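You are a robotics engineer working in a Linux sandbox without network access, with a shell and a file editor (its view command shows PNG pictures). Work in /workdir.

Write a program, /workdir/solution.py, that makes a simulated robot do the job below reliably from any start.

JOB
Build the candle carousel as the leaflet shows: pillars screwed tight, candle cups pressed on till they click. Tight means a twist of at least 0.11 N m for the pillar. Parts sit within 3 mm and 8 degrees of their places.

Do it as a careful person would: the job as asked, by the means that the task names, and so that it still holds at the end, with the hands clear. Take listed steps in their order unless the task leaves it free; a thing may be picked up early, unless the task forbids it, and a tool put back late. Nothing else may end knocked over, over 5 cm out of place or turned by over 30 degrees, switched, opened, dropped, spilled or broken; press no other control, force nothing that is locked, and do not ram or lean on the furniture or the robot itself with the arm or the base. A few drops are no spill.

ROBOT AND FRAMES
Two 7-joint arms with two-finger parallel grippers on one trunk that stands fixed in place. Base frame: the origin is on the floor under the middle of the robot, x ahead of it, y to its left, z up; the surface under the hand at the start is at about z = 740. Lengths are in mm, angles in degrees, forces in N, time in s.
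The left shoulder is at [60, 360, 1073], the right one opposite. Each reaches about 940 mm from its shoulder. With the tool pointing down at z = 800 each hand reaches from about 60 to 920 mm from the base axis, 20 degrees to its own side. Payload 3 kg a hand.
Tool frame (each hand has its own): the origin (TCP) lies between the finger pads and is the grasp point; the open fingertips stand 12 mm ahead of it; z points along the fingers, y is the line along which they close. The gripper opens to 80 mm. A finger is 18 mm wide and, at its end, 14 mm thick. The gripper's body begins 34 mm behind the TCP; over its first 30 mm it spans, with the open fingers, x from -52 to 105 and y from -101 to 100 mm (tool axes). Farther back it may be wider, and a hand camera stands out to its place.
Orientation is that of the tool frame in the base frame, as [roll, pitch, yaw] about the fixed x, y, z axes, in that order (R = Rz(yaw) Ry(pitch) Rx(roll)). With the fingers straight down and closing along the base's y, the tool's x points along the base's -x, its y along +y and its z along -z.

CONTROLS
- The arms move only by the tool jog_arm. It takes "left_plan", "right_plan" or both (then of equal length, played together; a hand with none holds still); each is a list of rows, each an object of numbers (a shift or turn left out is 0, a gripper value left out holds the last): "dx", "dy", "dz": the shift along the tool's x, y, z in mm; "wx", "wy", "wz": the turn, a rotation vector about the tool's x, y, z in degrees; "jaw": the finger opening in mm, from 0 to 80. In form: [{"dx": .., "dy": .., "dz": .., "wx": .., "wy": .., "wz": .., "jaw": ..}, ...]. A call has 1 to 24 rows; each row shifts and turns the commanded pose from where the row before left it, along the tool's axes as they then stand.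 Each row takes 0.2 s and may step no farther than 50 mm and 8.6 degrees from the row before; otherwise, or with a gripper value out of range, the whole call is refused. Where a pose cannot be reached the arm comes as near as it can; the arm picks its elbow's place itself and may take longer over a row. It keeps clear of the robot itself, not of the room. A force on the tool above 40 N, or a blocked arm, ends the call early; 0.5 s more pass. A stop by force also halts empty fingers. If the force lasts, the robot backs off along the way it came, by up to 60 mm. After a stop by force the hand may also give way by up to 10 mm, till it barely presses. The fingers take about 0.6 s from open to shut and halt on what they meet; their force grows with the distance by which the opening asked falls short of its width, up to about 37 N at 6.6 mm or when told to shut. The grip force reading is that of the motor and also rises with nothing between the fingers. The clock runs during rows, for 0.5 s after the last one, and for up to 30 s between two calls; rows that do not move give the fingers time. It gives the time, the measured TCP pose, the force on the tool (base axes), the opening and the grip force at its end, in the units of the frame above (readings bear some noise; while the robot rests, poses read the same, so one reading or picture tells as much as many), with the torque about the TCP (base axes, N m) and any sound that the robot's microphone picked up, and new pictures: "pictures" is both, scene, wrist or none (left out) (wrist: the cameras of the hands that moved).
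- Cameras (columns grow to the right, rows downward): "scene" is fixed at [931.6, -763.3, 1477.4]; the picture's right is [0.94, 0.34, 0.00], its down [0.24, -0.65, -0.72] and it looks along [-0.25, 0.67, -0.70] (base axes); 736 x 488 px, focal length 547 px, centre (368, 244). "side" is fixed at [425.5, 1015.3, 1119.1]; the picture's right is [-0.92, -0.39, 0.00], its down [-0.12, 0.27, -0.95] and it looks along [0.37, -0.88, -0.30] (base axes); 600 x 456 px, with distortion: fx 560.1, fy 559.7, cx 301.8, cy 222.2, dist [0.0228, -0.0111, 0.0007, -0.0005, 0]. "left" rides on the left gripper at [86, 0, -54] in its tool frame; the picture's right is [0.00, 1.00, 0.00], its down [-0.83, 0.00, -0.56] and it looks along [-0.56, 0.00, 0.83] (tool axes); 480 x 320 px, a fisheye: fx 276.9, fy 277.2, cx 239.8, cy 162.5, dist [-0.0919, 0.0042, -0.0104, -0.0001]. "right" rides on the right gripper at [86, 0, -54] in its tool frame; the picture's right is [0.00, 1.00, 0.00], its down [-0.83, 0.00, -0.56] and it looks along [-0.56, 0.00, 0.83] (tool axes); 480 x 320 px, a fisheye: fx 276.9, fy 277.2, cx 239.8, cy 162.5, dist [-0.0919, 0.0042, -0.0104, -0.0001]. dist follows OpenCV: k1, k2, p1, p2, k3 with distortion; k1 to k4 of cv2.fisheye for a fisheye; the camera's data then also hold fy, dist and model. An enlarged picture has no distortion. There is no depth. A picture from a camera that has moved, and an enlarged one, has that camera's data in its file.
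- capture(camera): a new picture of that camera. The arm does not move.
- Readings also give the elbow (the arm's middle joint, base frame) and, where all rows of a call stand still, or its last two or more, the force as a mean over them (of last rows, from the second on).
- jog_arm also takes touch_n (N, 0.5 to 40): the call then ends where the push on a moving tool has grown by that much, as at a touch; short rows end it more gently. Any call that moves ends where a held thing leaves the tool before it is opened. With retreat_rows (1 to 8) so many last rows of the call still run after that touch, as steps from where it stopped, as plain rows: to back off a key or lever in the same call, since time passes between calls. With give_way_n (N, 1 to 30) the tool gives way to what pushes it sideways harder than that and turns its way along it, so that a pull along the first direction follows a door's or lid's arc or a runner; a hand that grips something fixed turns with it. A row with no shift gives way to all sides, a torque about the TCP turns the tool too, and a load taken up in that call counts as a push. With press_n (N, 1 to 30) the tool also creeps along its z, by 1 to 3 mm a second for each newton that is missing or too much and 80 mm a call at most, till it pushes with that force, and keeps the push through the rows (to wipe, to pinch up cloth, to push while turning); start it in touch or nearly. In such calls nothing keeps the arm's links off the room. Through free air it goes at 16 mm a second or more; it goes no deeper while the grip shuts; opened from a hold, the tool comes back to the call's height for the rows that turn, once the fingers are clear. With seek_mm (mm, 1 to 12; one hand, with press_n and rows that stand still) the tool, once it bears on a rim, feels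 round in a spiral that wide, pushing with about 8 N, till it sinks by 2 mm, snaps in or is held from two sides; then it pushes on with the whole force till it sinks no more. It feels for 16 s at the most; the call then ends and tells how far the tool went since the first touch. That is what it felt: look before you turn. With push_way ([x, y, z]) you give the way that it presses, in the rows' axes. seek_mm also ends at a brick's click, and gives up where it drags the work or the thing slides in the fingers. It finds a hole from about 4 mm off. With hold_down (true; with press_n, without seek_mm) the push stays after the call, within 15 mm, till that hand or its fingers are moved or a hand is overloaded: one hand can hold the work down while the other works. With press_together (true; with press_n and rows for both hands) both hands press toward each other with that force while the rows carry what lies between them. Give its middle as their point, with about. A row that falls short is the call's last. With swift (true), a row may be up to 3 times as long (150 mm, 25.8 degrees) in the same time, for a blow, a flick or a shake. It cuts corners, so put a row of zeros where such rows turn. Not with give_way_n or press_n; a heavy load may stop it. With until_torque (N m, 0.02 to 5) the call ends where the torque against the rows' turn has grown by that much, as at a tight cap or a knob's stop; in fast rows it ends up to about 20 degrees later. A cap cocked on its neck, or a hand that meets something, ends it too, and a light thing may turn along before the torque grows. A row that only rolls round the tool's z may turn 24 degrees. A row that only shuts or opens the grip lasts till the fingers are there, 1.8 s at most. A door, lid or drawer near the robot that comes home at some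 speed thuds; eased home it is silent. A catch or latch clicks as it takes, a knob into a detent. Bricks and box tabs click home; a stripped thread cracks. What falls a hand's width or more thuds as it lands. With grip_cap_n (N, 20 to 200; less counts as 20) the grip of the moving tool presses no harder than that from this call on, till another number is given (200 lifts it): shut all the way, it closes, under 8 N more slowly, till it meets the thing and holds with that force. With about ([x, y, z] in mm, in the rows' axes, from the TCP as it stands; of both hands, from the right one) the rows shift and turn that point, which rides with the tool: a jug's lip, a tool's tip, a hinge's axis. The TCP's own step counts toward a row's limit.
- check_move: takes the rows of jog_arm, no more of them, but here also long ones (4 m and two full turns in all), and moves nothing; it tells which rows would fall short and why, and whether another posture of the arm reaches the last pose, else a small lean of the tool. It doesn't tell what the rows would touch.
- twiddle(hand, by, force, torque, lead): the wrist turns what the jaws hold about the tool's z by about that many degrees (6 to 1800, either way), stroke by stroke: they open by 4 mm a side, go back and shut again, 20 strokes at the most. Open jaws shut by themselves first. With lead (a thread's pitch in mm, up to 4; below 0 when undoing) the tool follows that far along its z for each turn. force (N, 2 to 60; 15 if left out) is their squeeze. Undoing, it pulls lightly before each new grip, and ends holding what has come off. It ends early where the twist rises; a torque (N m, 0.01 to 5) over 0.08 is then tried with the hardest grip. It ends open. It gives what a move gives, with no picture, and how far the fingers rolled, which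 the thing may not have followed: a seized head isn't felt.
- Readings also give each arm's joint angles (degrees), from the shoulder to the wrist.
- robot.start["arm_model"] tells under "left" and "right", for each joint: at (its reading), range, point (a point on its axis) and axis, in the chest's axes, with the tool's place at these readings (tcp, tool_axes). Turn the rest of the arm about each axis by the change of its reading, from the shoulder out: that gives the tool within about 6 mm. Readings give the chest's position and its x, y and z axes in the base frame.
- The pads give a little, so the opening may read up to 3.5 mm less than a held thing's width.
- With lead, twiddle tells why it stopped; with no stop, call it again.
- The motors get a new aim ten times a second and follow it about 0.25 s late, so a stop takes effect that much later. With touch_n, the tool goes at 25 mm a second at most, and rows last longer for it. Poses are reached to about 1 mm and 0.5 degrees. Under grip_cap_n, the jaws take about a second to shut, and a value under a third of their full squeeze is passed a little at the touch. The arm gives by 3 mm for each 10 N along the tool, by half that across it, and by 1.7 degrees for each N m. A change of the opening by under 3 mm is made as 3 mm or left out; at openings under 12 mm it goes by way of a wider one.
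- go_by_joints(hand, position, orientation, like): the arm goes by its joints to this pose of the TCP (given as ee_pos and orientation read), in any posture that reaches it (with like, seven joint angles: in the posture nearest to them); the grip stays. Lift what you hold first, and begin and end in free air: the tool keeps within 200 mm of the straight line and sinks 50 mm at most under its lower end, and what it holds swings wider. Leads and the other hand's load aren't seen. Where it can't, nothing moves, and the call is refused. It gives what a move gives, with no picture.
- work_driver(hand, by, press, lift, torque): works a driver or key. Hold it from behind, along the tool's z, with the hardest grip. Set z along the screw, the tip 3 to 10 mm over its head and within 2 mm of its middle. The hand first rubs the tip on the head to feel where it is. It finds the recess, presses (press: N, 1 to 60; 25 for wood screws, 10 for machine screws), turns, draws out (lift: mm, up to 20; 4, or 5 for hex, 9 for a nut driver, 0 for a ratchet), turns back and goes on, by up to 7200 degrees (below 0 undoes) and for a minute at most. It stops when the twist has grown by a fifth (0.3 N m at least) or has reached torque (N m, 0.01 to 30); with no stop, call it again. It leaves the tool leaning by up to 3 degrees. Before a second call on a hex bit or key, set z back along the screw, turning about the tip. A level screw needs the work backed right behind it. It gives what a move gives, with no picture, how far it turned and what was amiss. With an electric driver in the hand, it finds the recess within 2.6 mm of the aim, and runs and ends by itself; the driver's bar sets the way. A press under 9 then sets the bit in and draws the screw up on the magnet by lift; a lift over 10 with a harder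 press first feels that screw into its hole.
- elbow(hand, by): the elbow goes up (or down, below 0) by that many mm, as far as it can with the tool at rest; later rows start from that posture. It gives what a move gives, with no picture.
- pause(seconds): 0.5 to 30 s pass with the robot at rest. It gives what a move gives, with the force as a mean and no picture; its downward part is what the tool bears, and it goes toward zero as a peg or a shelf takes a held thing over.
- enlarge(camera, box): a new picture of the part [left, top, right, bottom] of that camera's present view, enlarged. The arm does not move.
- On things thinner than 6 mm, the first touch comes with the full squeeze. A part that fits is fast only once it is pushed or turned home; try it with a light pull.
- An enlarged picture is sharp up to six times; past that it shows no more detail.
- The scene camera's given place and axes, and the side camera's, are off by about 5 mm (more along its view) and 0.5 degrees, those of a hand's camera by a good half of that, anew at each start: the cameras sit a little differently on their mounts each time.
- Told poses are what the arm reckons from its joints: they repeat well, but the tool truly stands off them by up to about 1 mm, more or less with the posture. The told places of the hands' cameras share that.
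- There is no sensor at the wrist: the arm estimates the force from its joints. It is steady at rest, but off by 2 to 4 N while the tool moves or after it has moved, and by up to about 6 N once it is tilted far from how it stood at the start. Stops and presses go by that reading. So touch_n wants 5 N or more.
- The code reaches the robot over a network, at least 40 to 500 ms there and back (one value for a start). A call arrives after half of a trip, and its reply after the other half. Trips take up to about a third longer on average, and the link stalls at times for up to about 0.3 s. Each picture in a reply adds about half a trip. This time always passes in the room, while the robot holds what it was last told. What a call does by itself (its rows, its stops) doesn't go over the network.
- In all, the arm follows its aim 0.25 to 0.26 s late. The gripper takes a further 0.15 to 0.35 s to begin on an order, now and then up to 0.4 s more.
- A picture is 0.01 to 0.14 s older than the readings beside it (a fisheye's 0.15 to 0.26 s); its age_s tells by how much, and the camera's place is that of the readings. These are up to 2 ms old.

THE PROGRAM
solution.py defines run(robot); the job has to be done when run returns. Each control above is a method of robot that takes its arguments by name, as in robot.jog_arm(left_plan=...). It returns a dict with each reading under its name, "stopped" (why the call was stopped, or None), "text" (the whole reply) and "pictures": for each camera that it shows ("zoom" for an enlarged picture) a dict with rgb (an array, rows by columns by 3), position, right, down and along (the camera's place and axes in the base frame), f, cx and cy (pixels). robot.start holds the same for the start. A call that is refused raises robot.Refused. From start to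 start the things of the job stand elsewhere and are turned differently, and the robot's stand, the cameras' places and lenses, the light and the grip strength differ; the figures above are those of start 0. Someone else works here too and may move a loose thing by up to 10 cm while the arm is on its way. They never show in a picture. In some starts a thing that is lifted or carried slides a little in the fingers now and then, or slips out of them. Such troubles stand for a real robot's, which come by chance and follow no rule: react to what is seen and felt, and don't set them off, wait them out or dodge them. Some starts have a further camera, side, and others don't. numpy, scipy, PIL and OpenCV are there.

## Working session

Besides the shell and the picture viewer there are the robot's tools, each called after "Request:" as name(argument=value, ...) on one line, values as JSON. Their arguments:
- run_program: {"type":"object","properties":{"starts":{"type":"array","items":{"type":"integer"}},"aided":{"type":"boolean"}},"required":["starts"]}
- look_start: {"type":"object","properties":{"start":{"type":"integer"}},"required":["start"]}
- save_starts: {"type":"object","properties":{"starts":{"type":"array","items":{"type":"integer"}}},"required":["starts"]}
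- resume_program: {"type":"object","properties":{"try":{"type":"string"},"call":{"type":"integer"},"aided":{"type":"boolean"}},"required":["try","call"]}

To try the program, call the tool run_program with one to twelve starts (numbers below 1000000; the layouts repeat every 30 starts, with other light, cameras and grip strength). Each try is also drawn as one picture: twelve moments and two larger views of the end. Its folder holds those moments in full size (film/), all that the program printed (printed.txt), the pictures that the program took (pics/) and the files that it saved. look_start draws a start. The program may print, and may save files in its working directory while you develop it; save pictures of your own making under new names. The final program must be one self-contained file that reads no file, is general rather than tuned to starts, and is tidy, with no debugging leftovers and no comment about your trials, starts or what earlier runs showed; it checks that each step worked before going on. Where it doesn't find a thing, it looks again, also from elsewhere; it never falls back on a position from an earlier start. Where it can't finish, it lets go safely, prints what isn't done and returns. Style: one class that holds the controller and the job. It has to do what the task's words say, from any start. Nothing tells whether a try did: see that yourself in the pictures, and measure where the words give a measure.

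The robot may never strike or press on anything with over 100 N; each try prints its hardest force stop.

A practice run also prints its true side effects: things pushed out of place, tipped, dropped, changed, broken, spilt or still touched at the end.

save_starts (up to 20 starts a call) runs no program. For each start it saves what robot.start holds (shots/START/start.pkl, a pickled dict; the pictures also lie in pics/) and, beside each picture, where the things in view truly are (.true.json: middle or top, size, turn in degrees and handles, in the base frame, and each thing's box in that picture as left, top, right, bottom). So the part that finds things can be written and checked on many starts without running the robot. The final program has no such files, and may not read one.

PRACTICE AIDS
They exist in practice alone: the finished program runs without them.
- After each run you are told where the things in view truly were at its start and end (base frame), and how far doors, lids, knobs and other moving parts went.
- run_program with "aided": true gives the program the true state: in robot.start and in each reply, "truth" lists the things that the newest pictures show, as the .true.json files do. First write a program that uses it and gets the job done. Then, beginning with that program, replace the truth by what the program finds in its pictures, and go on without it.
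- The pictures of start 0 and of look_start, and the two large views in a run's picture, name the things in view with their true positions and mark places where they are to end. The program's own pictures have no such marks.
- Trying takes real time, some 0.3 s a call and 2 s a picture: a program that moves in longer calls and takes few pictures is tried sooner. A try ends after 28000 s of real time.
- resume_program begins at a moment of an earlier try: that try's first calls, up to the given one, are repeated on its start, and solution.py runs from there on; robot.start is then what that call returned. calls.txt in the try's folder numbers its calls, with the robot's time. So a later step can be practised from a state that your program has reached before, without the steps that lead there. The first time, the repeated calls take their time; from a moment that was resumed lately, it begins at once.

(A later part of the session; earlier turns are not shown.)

```bash
cd /workdir; cat src/1_vision.py
```

```text
class Carousel:
    """The controller and the job. A step that goes wrong raises RuntimeError, and is tried again after a new look."""

    def __init__(self, robot):
        self.robot, self.reading = robot, dict(robot.start)
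        self.arms, self.chest = robot.start['arm_model'], shift(*robot.start['chest position'])
        self.lenses = {hand: robot.start['pictures'][hand] for hand in HANDS}
        self.aims = {hand: self.tool(hand) for hand in HANDS}
        self.mounts = {hand: np.linalg.inv(self.tool(hand)) @ self.camera_pose(self.lenses[hand]) for hand in HANDS}
        self.corrections = {hand: np.eye(4) for hand in HANDS}
        self.greens = {}
        self.table, self.inland = 740, None
        self.held, self.grasp, self.active = None, None, None
        self.parts = [new_part(kind, shift(x=-1000)) for kind in KINDS]
        rack = self.the('rack')
        self.parts += [new_part(kind, rack.pose @ slot, rack)
                       for kind, slots in (('pillar', SPIKES), ('candle', HOLDERS)) for slot in slots]

    def the(self, kind):
        return next(item for item in self.parts if item.kind == kind)

    def stack(self, item):
        """The part and all that stands on it."""
        return [item] + [upper for other in self.parts if other.holder is item for upper in self.stack(other)]

    def besides(self, *items):
        return [item for item in self.parts if item not in items]

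    def put_at(self, item, pose):
        change = pose @ np.linalg.inv(item.pose)
        for other in self.stack(item):
            other.pose = change @ other.pose

    # ------------------------------------------------------------------ measuring by edges

    @staticmethod
    def fisheye(picture, rays):
        """Where rays, given in the camera's axes, meet a fisheye picture."""
        off_axis = np.linalg.norm(rays[..., :2], axis=-1, keepdims=True) + 1e-9
        angle = np.minimum(np.arctan2(off_axis, rays[..., 2:]), 1.25)
        bent = angle * np.polyval([*picture['dist'][::-1], 1], angle ** 2)
        return (picture['cx'], picture['cy']) + rays[..., :2] * bent / off_axis * (picture['f'], picture['fy'])

    @staticmethod
    def camera_pose(picture):
        pose = shift(*picture['position'])
        pose[:3, :3] = Rotation.from_matrix(np.column_stack([picture[k] for k in ('right', 'down', 'along')])).as_matrix()
        return pose

    def make_view(self, picture, correction=np.eye(4), screens=()):
        """A picture without distortion, with its camera's pose and the parts of the hand that stand in it."""
        rgb, focal = np.asarray(picture['rgb'], np.float32), picture['f']
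        centre = np.array([picture['cx'], picture['cy']]) - 0.5
        if picture.get('model') == 'fisheye':
            focal, centre = 330, np.array([450.0, 280.0])
            rays = np.dstack([*np.meshgrid(np.arange(900) - centre[0], np.arange(560) - centre[1]),
                              np.full((560, 900), focal)])
            rgb = self.sample(rgb, self.fisheye(picture, rays) - 0.5)
        smooth = cv2.GaussianBlur(rgb, (0, 0), 0.9)
        light = cv2.GaussianBlur(rgb.mean(2), (0, 0), 6)[..., None] + 25
        gx = cv2.Sobel(smooth, cv2.CV_32F, 1, 0, scale=1 / 8) / light
        gy = cv2.Sobel(smooth, cv2.CV_32F, 0, 1, scale=1 / 8) / light
        tensor = np.dstack([(gx * gx - gy * gy).sum(2), 2 * (gx * gy).sum(2)])
        return SimpleNamespace(
            camera=self.camera_pose(picture) @ correction, focal=focal, centre=centre, screens=list(screens),
            rgb=rgb, slopes=(gx, gy), grain=tensor / (np.linalg.norm(tensor, axis=2, keepdims=True) + 0.05 ** 2))

    @staticmethod
    def project(view, points):
        local = (points - view.camera[:3, 3]) @ view.camera[:3, :3]
        return view.centre + view.focal * local[..., :2] / np.maximum(local[..., 2:], 1)

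    @staticmethod
    def in_frame(view, pixels, margin=3):
        return ((pixels > margin) & (pixels < np.array(view.rgb.shape[1::-1]) - 1 - margin)).all(-1)

    @staticmethod
    def sample(image, pixels):
        pixels = np.asarray(pixels, np.float32)
        return cv2.remap(image, pixels[..., 0], pixels[..., 1], cv2.INTER_LINEAR)

    @staticmethod
    def in_sight(view, points, screens):
        """Which points the camera sees past the given parts."""
        seen = np.ones(len(points), bool)
        eye = view.camera[:3, 3]
        rays = points - eye
        for screen in screens:
            form, inverse = shape(screen.kind), np.linalg.inv(screen.pose)
            middle = carry(screen.pose, form.middle) - eye
            nearest = rays * np.clip(rays @ middle / (rays * rays).sum(1), 0, 1)[:, None]
            near = np.flatnonzero(seen & (np.linalg.norm(nearest - middle, axis=1) < form.radius))
            if len(near):
                start = (form.planes[:, :3] @ carry(inverse, eye) + form.planes[:, 3] + 0.12).astype(np.float32)
                end = (carry(inverse, points[near]) @ form.planes[:, :3].T + form.planes[:, 3] + 0.12).astype(np.float32)
                cut = start / np.where(np.abs(start - end) < 1e-6, 1e-6, start - end)
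                enter = np.where(start > 0, np.where(end > 0, 2, cut), 0)
                leave = np.where((start <= 0) & (end > 0), cut, 1)
                seen[near] = (np.maximum.reduceat(enter, form.firsts, 1)
                              >= np.minimum.reduceat(leave, form.firsts, 1)).all(1)
        return seen

    def outline(self, view, parts, screens):
        """Points a few pixels apart on the parts' visible edges, with the edges' normals in the picture."""
        edges = []
        for item in parts:
            form = shape(item.kind)
            eye = carry(np.linalg.inv(item.pose), view.camera[:3, 3])
            facing = (form.sides[..., :3] @ eye + form.sides[..., 3] > 0).sum(1)
            edges.append(carry(item.pose, form.edges[(facing == 1) | (facing == 2) & form.sharp]))
        edges = np.concatenate(edges)
        ends = self.project(view, edges)
        along = ends[:, 1] - ends[:, 0]
        lengths = np.minimum(np.linalg.norm(along, axis=1), 1500) + 1e-6
        reach = np.cumsum(lengths)
        marks = np.arange(1, reach[-1], np.clip(reach[-1] / 500, 2, 5))
        k = np.searchsorted(reach, marks)
        points = edges[k, 1] + (edges[k, 0] - edges[k, 1]) * ((reach[k] - marks) / lengths[k])[:, None]
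        normals = along[k, ::-1] * (1, -1) / (np.linalg.norm(along[k], axis=1, keepdims=True) + 1e-9)
        keep = np.flatnonzero(self.in_frame(view, self.project(view, points)))
        keep = keep[self.in_sight(view, points[keep], [*parts, *screens, *view.screens])]
        return points[keep], normals[keep]

    def traces(self, views, parts, screens, frame, spread):
        """For each view the outline's pixels and normals, and how the pixels follow each freedom."""
        result = []
        for view in views:
            points, normals = self.outline(view, parts, screens)
            if len(points) > 8:
                pixels = self.project(view, points)
                nudged = [carry(self.displacement(frame, step), points) for step in np.diag(spread) * 0.01]
                follow = np.stack([(self.project(view, p) - pixels) * 100 for p in nudged], -1)
                result.append((view, pixels, normals, follow))
        return result

    @staticmethod
    def displacement(frame, step):
        return frame @ shift(*step[:3]) @ turn(*step[3:]) @ np.linalg.inv(frame)

    def search_edges(self, traces, tries):
        """The step, in units of the spread, that lays the outlines best on the pictures' edges."""
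        random = np.random.default_rng(0)
        sweep = max(np.sqrt((follow ** 2).sum((1, 2)).mean()) for *_, follow in traces)
        best, width = np.zeros((1, 6)), 1.0
        while True:
            steps = best[random.integers(len(best), size=tries)] + random.uniform(-width, width, (tries, 6))
            steps[:len(best)] = best
            scores = np.zeros(tries)
            for view, pixels, normals, follow in traces:
                few = slice(None, None, 1 + len(pixels) // 300)
                grain = cv2.GaussianBlur(view.grain, (0, 0), max(0.8, sweep * width / 14))
                found = self.sample(grain, pixels[few] + np.einsum('nij,sj->sni', follow[few], steps, optimize=True))
                doubled = np.column_stack([normals[:, 0] ** 2 - normals[:, 1] ** 2, 2 * normals.prod(1)])
                scores += found.reshape(tries, -1) @ doubled[few].ravel().astype(np.float32) * few.step
            best = steps[np.argsort(-scores)[:12]]
            if sweep * width < 12:
                return best[0]
            width, tries = width / 3, max(tries // 2, 200)

    def nearest_edges(self, view, pixels, normals, width):
        """How far along its normal each pixel lies from an edge of the picture, and how clear that edge is."""
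        offsets = np.arange(-3 * width - 1, 3 * width + 1.1, 0.5)
        line = pixels[:, None] + offsets[:, None] * normals[:, None]
        gx, gy = (self.sample(slope, line) for slope in view.slopes)
        nx, ny = normals.T[..., None, None]
        across, along = (np.linalg.norm(g, axis=2) for g in (gx * nx + gy * ny, gx * ny - gy * nx))
        before, here, after = across[:, :-2], across[:, 1:-1], across[:, 2:]
        clear = np.maximum(here - 1.5 * along[:, 1:-1], 0) * ((here >= before) & (here > after))
        clear = clear ** 2 / (clear ** 2 + 0.03 ** 2)
        k = (np.arange(len(pixels)), np.argmax(clear * np.exp(-0.5 * (offsets[1:-1] / width / 1.5) ** 2), 1))
        peak = 0.25 * (after[k] - before[k]) / np.maximum(2 * here[k] - before[k] - after[k], 1e-6)
        return offsets[1:-1][k[1]] + np.clip(peak, -0.5, 0.5), clear[k]

    def fit(self, parts, views, spread, screens=(), frame=None, tries=1500):
        """Moves the parts as one till their outline lies on the pictures' edges.

        The spread gives the shifts and turns, in the frame's axes, by which they may be off.
        Returns the share of the outline that found an edge.
        """
        frame = parts[0].pose if frame is None else frame
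        spread, origins = np.array(spread, float), [item.pose for item in parts]
        step, support = np.zeros(6), 0.0
        for widths in ((), (3, 2.5, 2), (1.5, 1.2, 1.2)):
            traces = self.traces(views, parts, screens, frame, spread)
            if not traces:
                return 0.0
            change = self.search_edges(traces, tries) if tries and not widths else np.zeros(6)
            for width in widths:
                matrix, vector, found = 4 * np.eye(6), -4 * (step + change), []
                for view, pixels, normals, follow in traces:
                    gaps, clear = self.nearest_edges(view, pixels + follow @ change, normals, width)
                    found.append(clear / (1 + (gaps / width) ** 2) ** 2)
                    rows = np.einsum('ni,nij->nj', normals, follow)
                    matrix += 0.3 * (rows.T * found[-1]) @ rows
                    vector += 0.3 * (rows.T * found[-1]) @ gaps
                change += np.linalg.solve(matrix, vector)
                support = np.concatenate(found).mean()
            step += change * (spread > 0)
            for item, origin in zip(parts, origins):
                item.pose = self.displacement(frame, step * spread) @ origin
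        return support

    @staticmethod
    def hand_parts(tool, opening):
        """The two pads, the two fingers and the palm."""
        sides = [tool @ turn(z=a) @ shift(y=opening / 2) for a in (0, 180)]
        return [new_part(kind, side) for kind in ('pad', 'finger') for side in sides] + [new_part('palm', tool)]

    # ------------------------------------------------------------------ finding by colours

    @staticmethod
    def table_colour(view):
        red, green, blue = np.moveaxis(view.rgb, 2, 0)
        return np.median(view.rgb[(green > 1.04 * red) & (green > 1.08 * blue)], 0)

    def silhouette(self, view, parts, grow=0):
        """The pixels that the parts cover."""
        mask = np.zeros(view.rgb.shape[:2], np.uint8)
        for item in parts:
            for dots in shape(item.kind).dots:
                points = carry(item.pose, dots)
                points = points[(points - view.camera[:3, 3]) @ view.camera[:3, 2] > 10]
                if len(points):
                    cv2.fillConvexPoly(mask, cv2.convexHull(self.project(view, points).round().astype(np.int32)), 1)
        return cv2.dilate(mask, np.ones((2 * grow + 1,) * 2, np.uint8)) > 0

    def label(self, view, green):
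        """Gives each pixel of the view its colour's number."""
        logs = np.log(cv2.GaussianBlur(view.rgb, (0, 0), 0.7) + 4) - np.log(green + 4)
        tint = np.dstack([logs[..., 0] - logs[..., 1], logs[..., 2] - logs[..., 1], logs.mean(2)])
        gaps = []
        for first, last, scatter in COLOURS.values():
            offset, stretch = (tint - first) / scatter, np.subtract(last, first) / scatter
            along = np.clip(offset @ stretch / (stretch @ stretch), 0, 1)
            gaps.append(np.linalg.norm(offset - along[..., None] * stretch, axis=2))
        view.labels = np.argmin([*gaps, np.full_like(gaps[0], 3.2)], 0).astype(np.uint8)
        view.labels[self.silhouette(view, view.screens, 3) | (view.rgb.max(2) < 4)] = HIDDEN
        return view

    @staticmethod
    def merits(kind, colour):
        """What a pixel of each colour counts where this colour of the part is expected."""
        names = list(COLOURS)
        merit = np.full(HIDDEN + 1, -0.3, np.float32)
        merit[[names.index(c) for c, _ in SOLIDS[kind] if c in names]] = 0.4
        merit[[0, names.index(colour), HIDDEN]] = -1, 1, 0
        return np.float32([0.1] + [-1] * OTHER + [0]) if colour == 'table' else merit

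    def likeness(self, item, views, screens):
        """How well the pictures bear the part's colours where it is thought to be: -1 to 1, and 0 if unseen."""
        colours, points = zip(*shape(item.kind).inner)
        points = carry(item.pose, points)
        merits = np.array([self.merits(item.kind, colour) for colour in colours])
        total, number = 0.0, 0.25 * len(points)
        for view in views:
            pixels = self.project(view, points)
            seen = self.in_frame(view, pixels) & self.in_sight(view, points, screens) & (np.array(colours) != 'table')
            found = view.labels[tuple(pixels[seen].round().astype(int).T[::-1])]
            total += merits[seen][np.arange(len(found)), found].sum()
            number += (found != HIDDEN).sum()
        return total / number

    @staticmethod
    def plan_view(view, labels, z):
        """A view's labels laid on the plane at height z, on every second cell of the table's map."""
        cells = np.array([[0, 2 * CELL, CORNER[0]], [2 * CELL, 0, CORNER[1]], [0, 0, z]])
        cells[:, 2] -= view.camera[:3, 3]
        lens = np.array([[view.focal, 0, view.centre[0]], [0, view.focal, view.centre[1]], [0, 0, 1]])
        return cv2.warpPerspective(labels, lens @ view.camera[:3, :3].T @ cells, (EXTENT[0] // 2, EXTENT[1] // 2),
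                                   flags=cv2.WARP_INVERSE_MAP | cv2.INTER_NEAREST, borderValue=HIDDEN)

    def find_table(self, views):
        """Maps how far each spot lies within the table's edge, and hides what the views show beyond it."""
        green = np.any([self.plan_view(view, view.labels, self.table) == 0 for view in views], 0)
        green = cv2.morphologyEx(np.uint8(green), cv2.MORPH_OPEN, np.ones((9, 9), np.uint8))
        top = np.zeros_like(green)
        cv2.fillConvexPoly(top, cv2.convexHull(cv2.findNonZero(green)), 1)
        self.inland = cv2.distanceTransform(top, cv2.DIST_L2, 5) * 2 * CELL
        cells = np.argwhere(self.inland > 8)
        points = np.c_[CORNER + 2 * CELL * cells, np.full(len(cells), self.table)]
        for view in views:
            mask = np.zeros_like(view.labels)
            cv2.fillConvexPoly(mask, cv2.convexHull(self.project(view, points).astype(np.int32)), 1)
            view.labels[mask == 0] = HIDDEN

    def search(self, stack, poses, views, known):
        """Slides a stack in each of these poses over the free table; returns how well and where its colours fit best."""
        marks = [(item.kind, colour, carry(np.linalg.inv(stack[0].pose) @ item.pose, point))
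                 for item in stack for colour, point in shape(item.kind).inner][::1 + len(stack) // 2]
        labels = [np.where(self.silhouette(view, known, 2), HIDDEN, view.labels) for view in views]

        @lru_cache(None)
        def evidence(kind, colour, level):
            merit = np.resize(np.int16(self.merits(kind, colour) * 10), 256)
            table = np.dstack([merit, np.int16(merit != 0) * 10])
            layers = sum(cv2.LUT(cv2.merge([self.plan_view(view, seen, level)] * 2), table)
                         for view, seen in zip(views, labels))
            return np.pad(layers, ((100, 100), (100, 100), (0, 0)))

        best, (rows, columns) = (-1, None), self.inland.shape
        for pose in poses:
            sums = np.zeros((rows, columns, 2), np.int16)
            for kind, colour, point in marks:
                x, y, z = carry(pose, point)
                i, j = 100 + round(x / 2 / CELL), 100 + round(y / 2 / CELL)
                sums += evidence(kind, colour, 4 * round(z / 4))[i:i + rows, j:j + columns]
            scores = sums[..., 0] / (sums[..., 1] + np.float32(6 * len(marks))) * (self.inland > 14)
            scores = cv2.GaussianBlur(scores, (0, 0), 0.8)
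            if scores.max() > best[0]:
                spot = CORNER + 2 * CELL * np.array(np.unravel_index(scores.argmax(), scores.shape))
                best = scores.max(), shift(*spot) @ pose
        return best
```

```bash
cd /workdir; cat src/2_motion.py src/3_move.py
```

```text
    # ------------------------------------------------------------------ reach and room

    def chain(self, hand, joints):
        """The tool's poses at these joint angles, and a point and the axis of each joint."""
        model = self.arms[hand]
        frames, points, axes = np.tile(self.chest, (len(joints), 1, 1)), [], []
        for angles, point, axis in zip((joints - model['at']).T, np.array(model['point']), np.array(model['axis'])):
            points.append(frames[:, :3, :3] @ point + frames[:, :3, 3])
            axes.append(frames[:, :3, :3] @ axis)
            step = np.tile(np.eye(4), (len(joints), 1, 1))
            step[:, :3, :3] = Rotation.from_rotvec(np.outer(angles, axis), degrees=True).as_matrix()
            step[:, :3, 3] = point - step[:, :3, :3] @ point
            frames = frames @ step
        home = shift(*model['tcp'])
        home[:3, :3] = np.transpose(model['tool_axes'])
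        return frames @ home, np.stack(points, 1), np.stack(axes, 1)

    def postures(self, hand, tools):
        """Joint angles with the elbow up for these tool poses, and how many degrees they keep from a limit."""
        joints, free = np.tile([0.0, 25, 0, 90, 0, 65, 0], (len(tools), 1)), [0, 1, 3, 4, 5]
        for _ in range(14):
            reached, points, axes = self.chain(hand, joints)
            error = np.c_[(tools - reached)[:, :3, 3], 200 * (tools - reached)[:, :3, 2]]
            slopes = np.concatenate([np.cross(axes, reached[:, None, :3, 3] - points),
                                     np.cross(axes, 200 * reached[:, None, :3, 2])], 2)[:, free]
            step = np.linalg.solve(slopes @ slopes.transpose(0, 2, 1) + 100 * np.eye(5), slopes @ error[..., None])[..., 0]
            joints[:, free] += np.degrees(step) / np.maximum(1, abs(step).max(1, keepdims=True) / 0.4)
        sine = (np.cross(reached[:, :3, 0], tools[:, :3, 0]) * axes[:, 6]).sum(1)
        roll = np.degrees(np.arctan2(sine, (reached[:, :3, 0] * tools[:, :3, 0]).sum(1)))
        low, high = np.array(self.arms[hand]['range']).T
        middle = (low[6] + high[6]) / 2
        joints[:, 6] = middle + wrap(roll - middle)
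        low[3:6], high[4] = (28, -100, 0), 100
        spare = np.minimum(joints - low, high - joints).min(1)
        return joints, np.where(np.linalg.norm(error, axis=1) < 2, spare, -90)

    def relief(self, parts, margins=MARGINS):
        """Maps of the heights above which the parts are cleared by each of the margins, and by the forearm."""
        slices = []
        for item in parts:
            for dots in shape(item.kind).dots:
                points = carry(item.pose, dots)
                cells = ((points[:, :2] - CORNER) / CELL).round().astype(np.int32)[:, ::-1]
                top = points[:, 2].max()
                slices += [(z, cv2.convexHull(cells[points[:, 2] > z - 8]))
                           for z in np.arange(top, points[:, 2].min(), -4)]
        heights = np.zeros(EXTENT[::-1], np.int16)
        for z, corners in sorted(slices, key=lambda piece: piece[0]):
            cv2.fillConvexPoly(heights, corners, round(z))
        maps, kernels = [], [cv2.getStructuringElement(form, (3, 3)) for form in (cv2.MORPH_RECT, cv2.MORPH_CROSS)]
        for step in range(1, 37):
            heights = cv2.dilate(heights, kernels[step % 5 not in (1, 4)])
            if step * CELL in (*margins, 54):
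                maps.append(np.maximum(heights + round(0.8 * step * CELL), round(self.table + 0.1 * step * CELL)))
        return maps

    @staticmethod
    def rise(maps, points):
        """How far each set of points (sets, xyz, points) must rise to be above each map."""
        rows, columns = (np.clip((points[:, k] - np.float32(CORNER[k])) / CELL + 0.5, 0, EXTENT[1 - k] - 1).astype(np.int32)
                         for k in (0, 1))
        cells = rows * EXTENT[0] + columns
        return np.array([(heights.take(cells) - points[:, 2]).max(1) for heights in maps])

    def lifts_needed(self, hand, tools, joints, body, maps):
        """For each margin, how far each tool pose must rise for the arm and the given points of the hand to be clear."""
        _, points, axes = self.chain(hand, joints)
        elbow, wrist = points[:, 3], points[:, 5] - (0, 0, 12)
        links = [wrist + (elbow - wrist) * share + axes[:, 5] * side for share in (0, 0.15, 0.3) for side in (-70, 0, 70)]
        points = np.float32(tools[:, :3]) @ np.float32(np.c_[body, np.ones(len(body))].T)
        return np.maximum(self.rise(maps[-1:], np.stack(links, 2)), self.rise(maps[:-1], points))

    def hand_body(self, opening):
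        pieces = [carry(item.pose, skin(item.kind)) for item in self.hand_parts(np.eye(4), opening)]
        return np.concatenate([*pieces, skin('wrist')])

    def ease(self, hand, tools, opening, maps):
        """How comfortably the hand comes down to each pose: by its clearance and reach, and 0 where it can't."""
        flat = tools.reshape(-1, 4, 4)
        joints, spare = self.postures(hand, np.concatenate([flat, shift(z=110) @ flat]))
        joints, spare = joints[:len(flat)], spare.reshape(2, -1).min(0)
        result, near = np.zeros(len(flat)), (spare > 3) & (flat[:, 2, 2] < -0.5)
        if near.any():
            clear = self.lifts_needed(hand, flat[near], joints[near], self.hand_body(opening), maps) < 0
            result[near] = np.minimum(np.array((0, *MARGINS))[clear.sum(0)], spare[near] / 2.5)
            result[near] *= 1 - abs(joints[near, 6] + 45) / 2000
        return result.reshape(tools.shape[:-2])

    @staticmethod
    @lru_cache(None)
    def grasps(kind):
        """Tool poses in the part's frame: a row for each way to hold it, a column for each like turn of it."""
        return np.array([[turn(z=angle) @ polar(offset, azimuth, z) @ pointing(azimuth, tilt)
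                          for angle in range(0, 360, SAME_AFTER.get(kind, 15))]
                         for z, azimuth, tilt, offset in GRASPS[kind] + ROUGH.get(kind, [])])

    # ------------------------------------------------------------------ moving

    def tool(self, hand):
        pose = shift(*self.reading[hand + '_ee_pos'])
        pose[:3, :3] = Rotation.from_euler('xyz', self.reading[hand + '_orientation'], degrees=True).as_matrix()
        return pose

    def jog(self, hand, rows, **options):
        """Plays rows, and returns why they were stopped, or None."""
        for first in range(0, len(rows), 24):
            self.reading.update(self.robot.jog_arm(**{hand + '_plan': rows[first:first + 24]}, **options))
            if self.reading['stopped']:
                break
        off = np.linalg.inv(self.aims[hand]) @ self.tool(hand)
        if self.reading['stopped'] or 'press_n' in options or np.linalg.norm(off[:3, 3]) > 4:
            self.aims[hand] = self.tool(hand)
        if self.held and hand == self.active:
            self.put_at(self.held, self.tool(hand) @ np.linalg.inv(self.grasp))
        return self.reading['stopped']

    def move(self, hand, poses, pace=45, **options):
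        """Goes straight from pose to pose, by `pace` mm a row at most."""
        rows = []
        for pose in poses:
            change = np.linalg.inv(self.aims[hand]) @ pose
            way, spin = change[:3, 3], Rotation.from_matrix(change[:3, :3]).as_rotvec(degrees=True)
            number = int(max(np.linalg.norm(way) / pace, np.linalg.norm(spin) / 8)) + 1
            for k in range(number):
                step = np.r_[way @ turn(*spin * k / number)[:3, :3], spin] / number
                rows.append(dict(zip(('dx', 'dy', 'dz', 'wx', 'wy', 'wz'), step.tolist())))
            self.aims[hand] = pose
        return self.jog(hand, rows, **options)

    def glide(self, hand, poses, pace=45, **options):
        """A move through free air, which ends at rest on its last pose."""
        for way in (poses, poses[-1:], poses[-1:]):
            if self.move(hand, [*way, poses[-1], poses[-1]], pace, **options):
                raise RuntimeError(f'the {hand} hand was stopped on its way: {self.reading["stopped"]}')
            if np.linalg.norm((self.tool(hand) - poses[-1])[:3, 3]) < 2:
                return
            self.aims[hand] = self.tool(hand)
        raise RuntimeError(f'the {hand} hand does not reach its goal')

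    def jaws(self, hand, opening, **options):
        self.jog(hand, [{'jaw': opening}], **options)
        return self.reading[hand + '_opening']

    def headroom(self, hand, tools, joints, margin):
        """How far each tool pose must rise for the hand and its load to clear all else."""
        body, load = self.hand_body(self.reading[hand + '_opening']), []
        if self.held and hand == self.active:
            load = self.stack(self.held)
            body = np.concatenate([body, *(carry(np.linalg.inv(self.tool(hand)) @ item.pose, skin(item.kind)) for item in load)])
        return self.lifts_needed(hand, tools, joints, body, self.relief(self.besides(*load), [margin]))[0]

    def travel(self, hand, goal, least=0.0):
        """Goes over everything to the lowest clear pose that lies at least so high above the goal."""
        ends = self.postures(hand, goal[None])[0]
        goal = shift(z=max(least, self.headroom(hand, goal[None], ends, 7.5)[0])) @ goal
        now, end = np.array(self.reading[hand + '_joint angles']), self.postures(hand, goal[None])[0][0]
        joints = np.linspace(now, end, 4 + 3 * int((abs(end - now) / (3, 3, 5, 4, 6, 6, 6.5)).max()))
        path = self.chain(hand, joints)[0]
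        path[0], path[-1] = self.aims[hand], goal
        heights = maximum_filter1d(path[:, 2, 3] + np.maximum(self.headroom(hand, path, joints, 12) + 8, 0), 11)
        path[:, 2, 3] = np.minimum(np.maximum.accumulate(heights), np.maximum.accumulate(heights[::-1])[::-1])
        self.glide(hand, [path[0], *path[::3], path[-1], goal])

    def lookout(self, hand, straight_down):
        side = HANDS[hand]
        return shift(720, 330 * side, 1050) @ pointing(0, 34) if straight_down else shift(620, 330 * side, 1100) @ pointing(180)

    def park(self, hand):
        self.travel(hand, shift(450, 540 * HANDS[hand], 1080) @ pointing(90 * HANDS[hand]))

    def use(self, hand):
        """Gives one hand the table to itself."""
        for other in HANDS:
            if other != hand and self.active in (None, other):
                self.park(other)
        self.active = hand

    def press(self, hand, force, rows, **options):
        """Presses straight down while the rows run."""
        down = (-self.tool(hand)[2, :3]).tolist()
        return self.jog(hand, rows, press_n=force, push_way=down, **options)

    # ------------------------------------------------------------------ looking

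    def view_from(self, hand, picture):
        fingers = self.hand_parts(self.tool(hand), self.reading[hand + '_opening'])
        return self.make_view(picture, self.corrections[hand], fingers)

    def wide_view(self, hand):
        view = self.view_from(hand, self.robot.capture(camera=hand)['pictures'][hand])
        if hand not in self.greens:
            self.greens[hand] = self.table_colour(view)
        return self.label(view, self.greens[hand])

    def close_view(self, hand, points):
        """An enlarged picture round these points."""
        lens = self.lenses[hand]
        pixels = self.fisheye(lens, carry(np.linalg.inv(self.tool(hand) @ self.mounts[hand]), points))
        half = np.clip(np.ptp(pixels, axis=0).max() / 2 + 12, 40, 158)
        middle = np.clip((pixels.min(0) + pixels.max(0)) / 2, half, np.array(lens['rgb'].shape[1::-1]) - half)
        frame = [round(edge) for edge in (*(middle - half), *(middle + half))]
        return self.view_from(hand, self.robot.enlarge(camera=hand, box=frame)['pictures']['zoom'])

    def calibrate(self, hand):
        """Finds how the hand's camera truly sits, from where it sees the open pads."""
        self.jaws(hand, 80)
        views = [self.close_view(hand, carry(self.tool(hand), box((-4, 16), (side * 36, side * 56), (-12, 8))))
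                 for side in (-1, 1)]
        fingers, camera = views[0].screens, views[0].camera
        for view in views:
            view.screens = []
        before = fingers[0].pose
        if self.fit(fingers[:2], views, (6, 6, 11, 0, 0, 0.6), fingers[2:], camera) > 0.2:
            self.corrections[hand] = np.linalg.inv(camera) @ before @ np.linalg.inv(fingers[0].pose) @ camera

    def measure(self, item, views, spread, frame=None, turns=(0,), by=None):
        """Fits a part, or its details `by`, to the views from the best of these turns. What stands on it goes along."""
        trials = [new_part(by or item.kind, item.pose @ turn(z=angle)) for angle in turns]
        supports = [self.fit([trial], views, spread, self.besides(item), frame, 1500 // len(turns) + 200) for trial in trials]
        if max(supports) > 0.06:
            self.put_at(item, trials[np.argmax(supports)].pose)
        return max(supports)

    def orient(self, item, views):
        """Finds which way a part is turned."""
        if item.kind == 'base':
            self.measure(item, views, (6, 6, 0, 0, 0, 0))
            return self.measure(item, views, (2, 2, 0, 0, 0, 6), turns=range(0, 180, 9), by='pins')
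        self.measure(item, views, (5, 5, 0, 0, 0, 10), turns=range(0, PERIODS[item.kind], 15))
        return self.measure(item, views, (2, 2, 0, 0, 0, 8))

    def seen(self, item, views):
        return self.likeness(item, views, self.besides(item))

    def glance(self, hand):
        """A wide view, in which every part has to stand where it is thought to."""
        view = self.wide_view(hand)
        for item in self.besides(self.held):
            if np.linalg.norm((item.pose - view.camera)[:3, 3]) < 400 and self.seen(item, [view]) < -0.25:
                raise RuntimeError(f'the {item.kind} is no longer where it was')
        return view

    def survey(self):
        """Looks over the table from four places, and finds whatever is not where it was."""
        views = []
        for straight_down, hand in product((False, True), sorted(HANDS, key=lambda hand: hand != self.active)):
            self.travel(hand, self.lookout(hand, straight_down))
            if hand not in self.greens:
                self.calibrate(hand)
            views.append(self.wide_view(hand))
        self.active = None
        self.find_table(views)
        loose = [item for item in self.parts if not item.holder]
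        lost = [item for item in loose if self.seen(item, views) < 0.25]
        for item in loose:
            if item in lost:
                self.find(item, views, self.besides(*(other for missing in lost for other in self.stack(missing))))
                lost.remove(item)
            else:
                self.measure(item, views, (6, 6, 0, 0, 0, 4))
        for item in self.parts:
            if item.holder and self.seen(item, views) < -0.05:
                item.holder = None
                self.find(item, views, self.besides(*self.stack(item)))

    def find(self, item, views, known):
        stack = self.stack(item)
        turns = TURNS.get(item.kind, range(0, 360, 6) if len(stack) > 1 else (0,))
        score, pose = self.search(stack, [shift(z=self.table) @ turn(z=angle) for angle in turns], views, known)
        if score < 0.15:
            raise RuntimeError(f'the {item.kind} is not to be seen')
        self.put_at(item, pose)
        self.measure(item, views, (25, 25, 0, 0, 0, 5) if item.kind == 'leaflet' else (7, 7, 0, 0, 0, 4))
        if item.kind in PERIODS and len(stack) == 1:
            hand = 'left' if item.pose[1, 3] > 0 else 'right'
            self.orient(item, [self.close_view(hand, carry(item.pose, shape(item.kind).corners))])
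```

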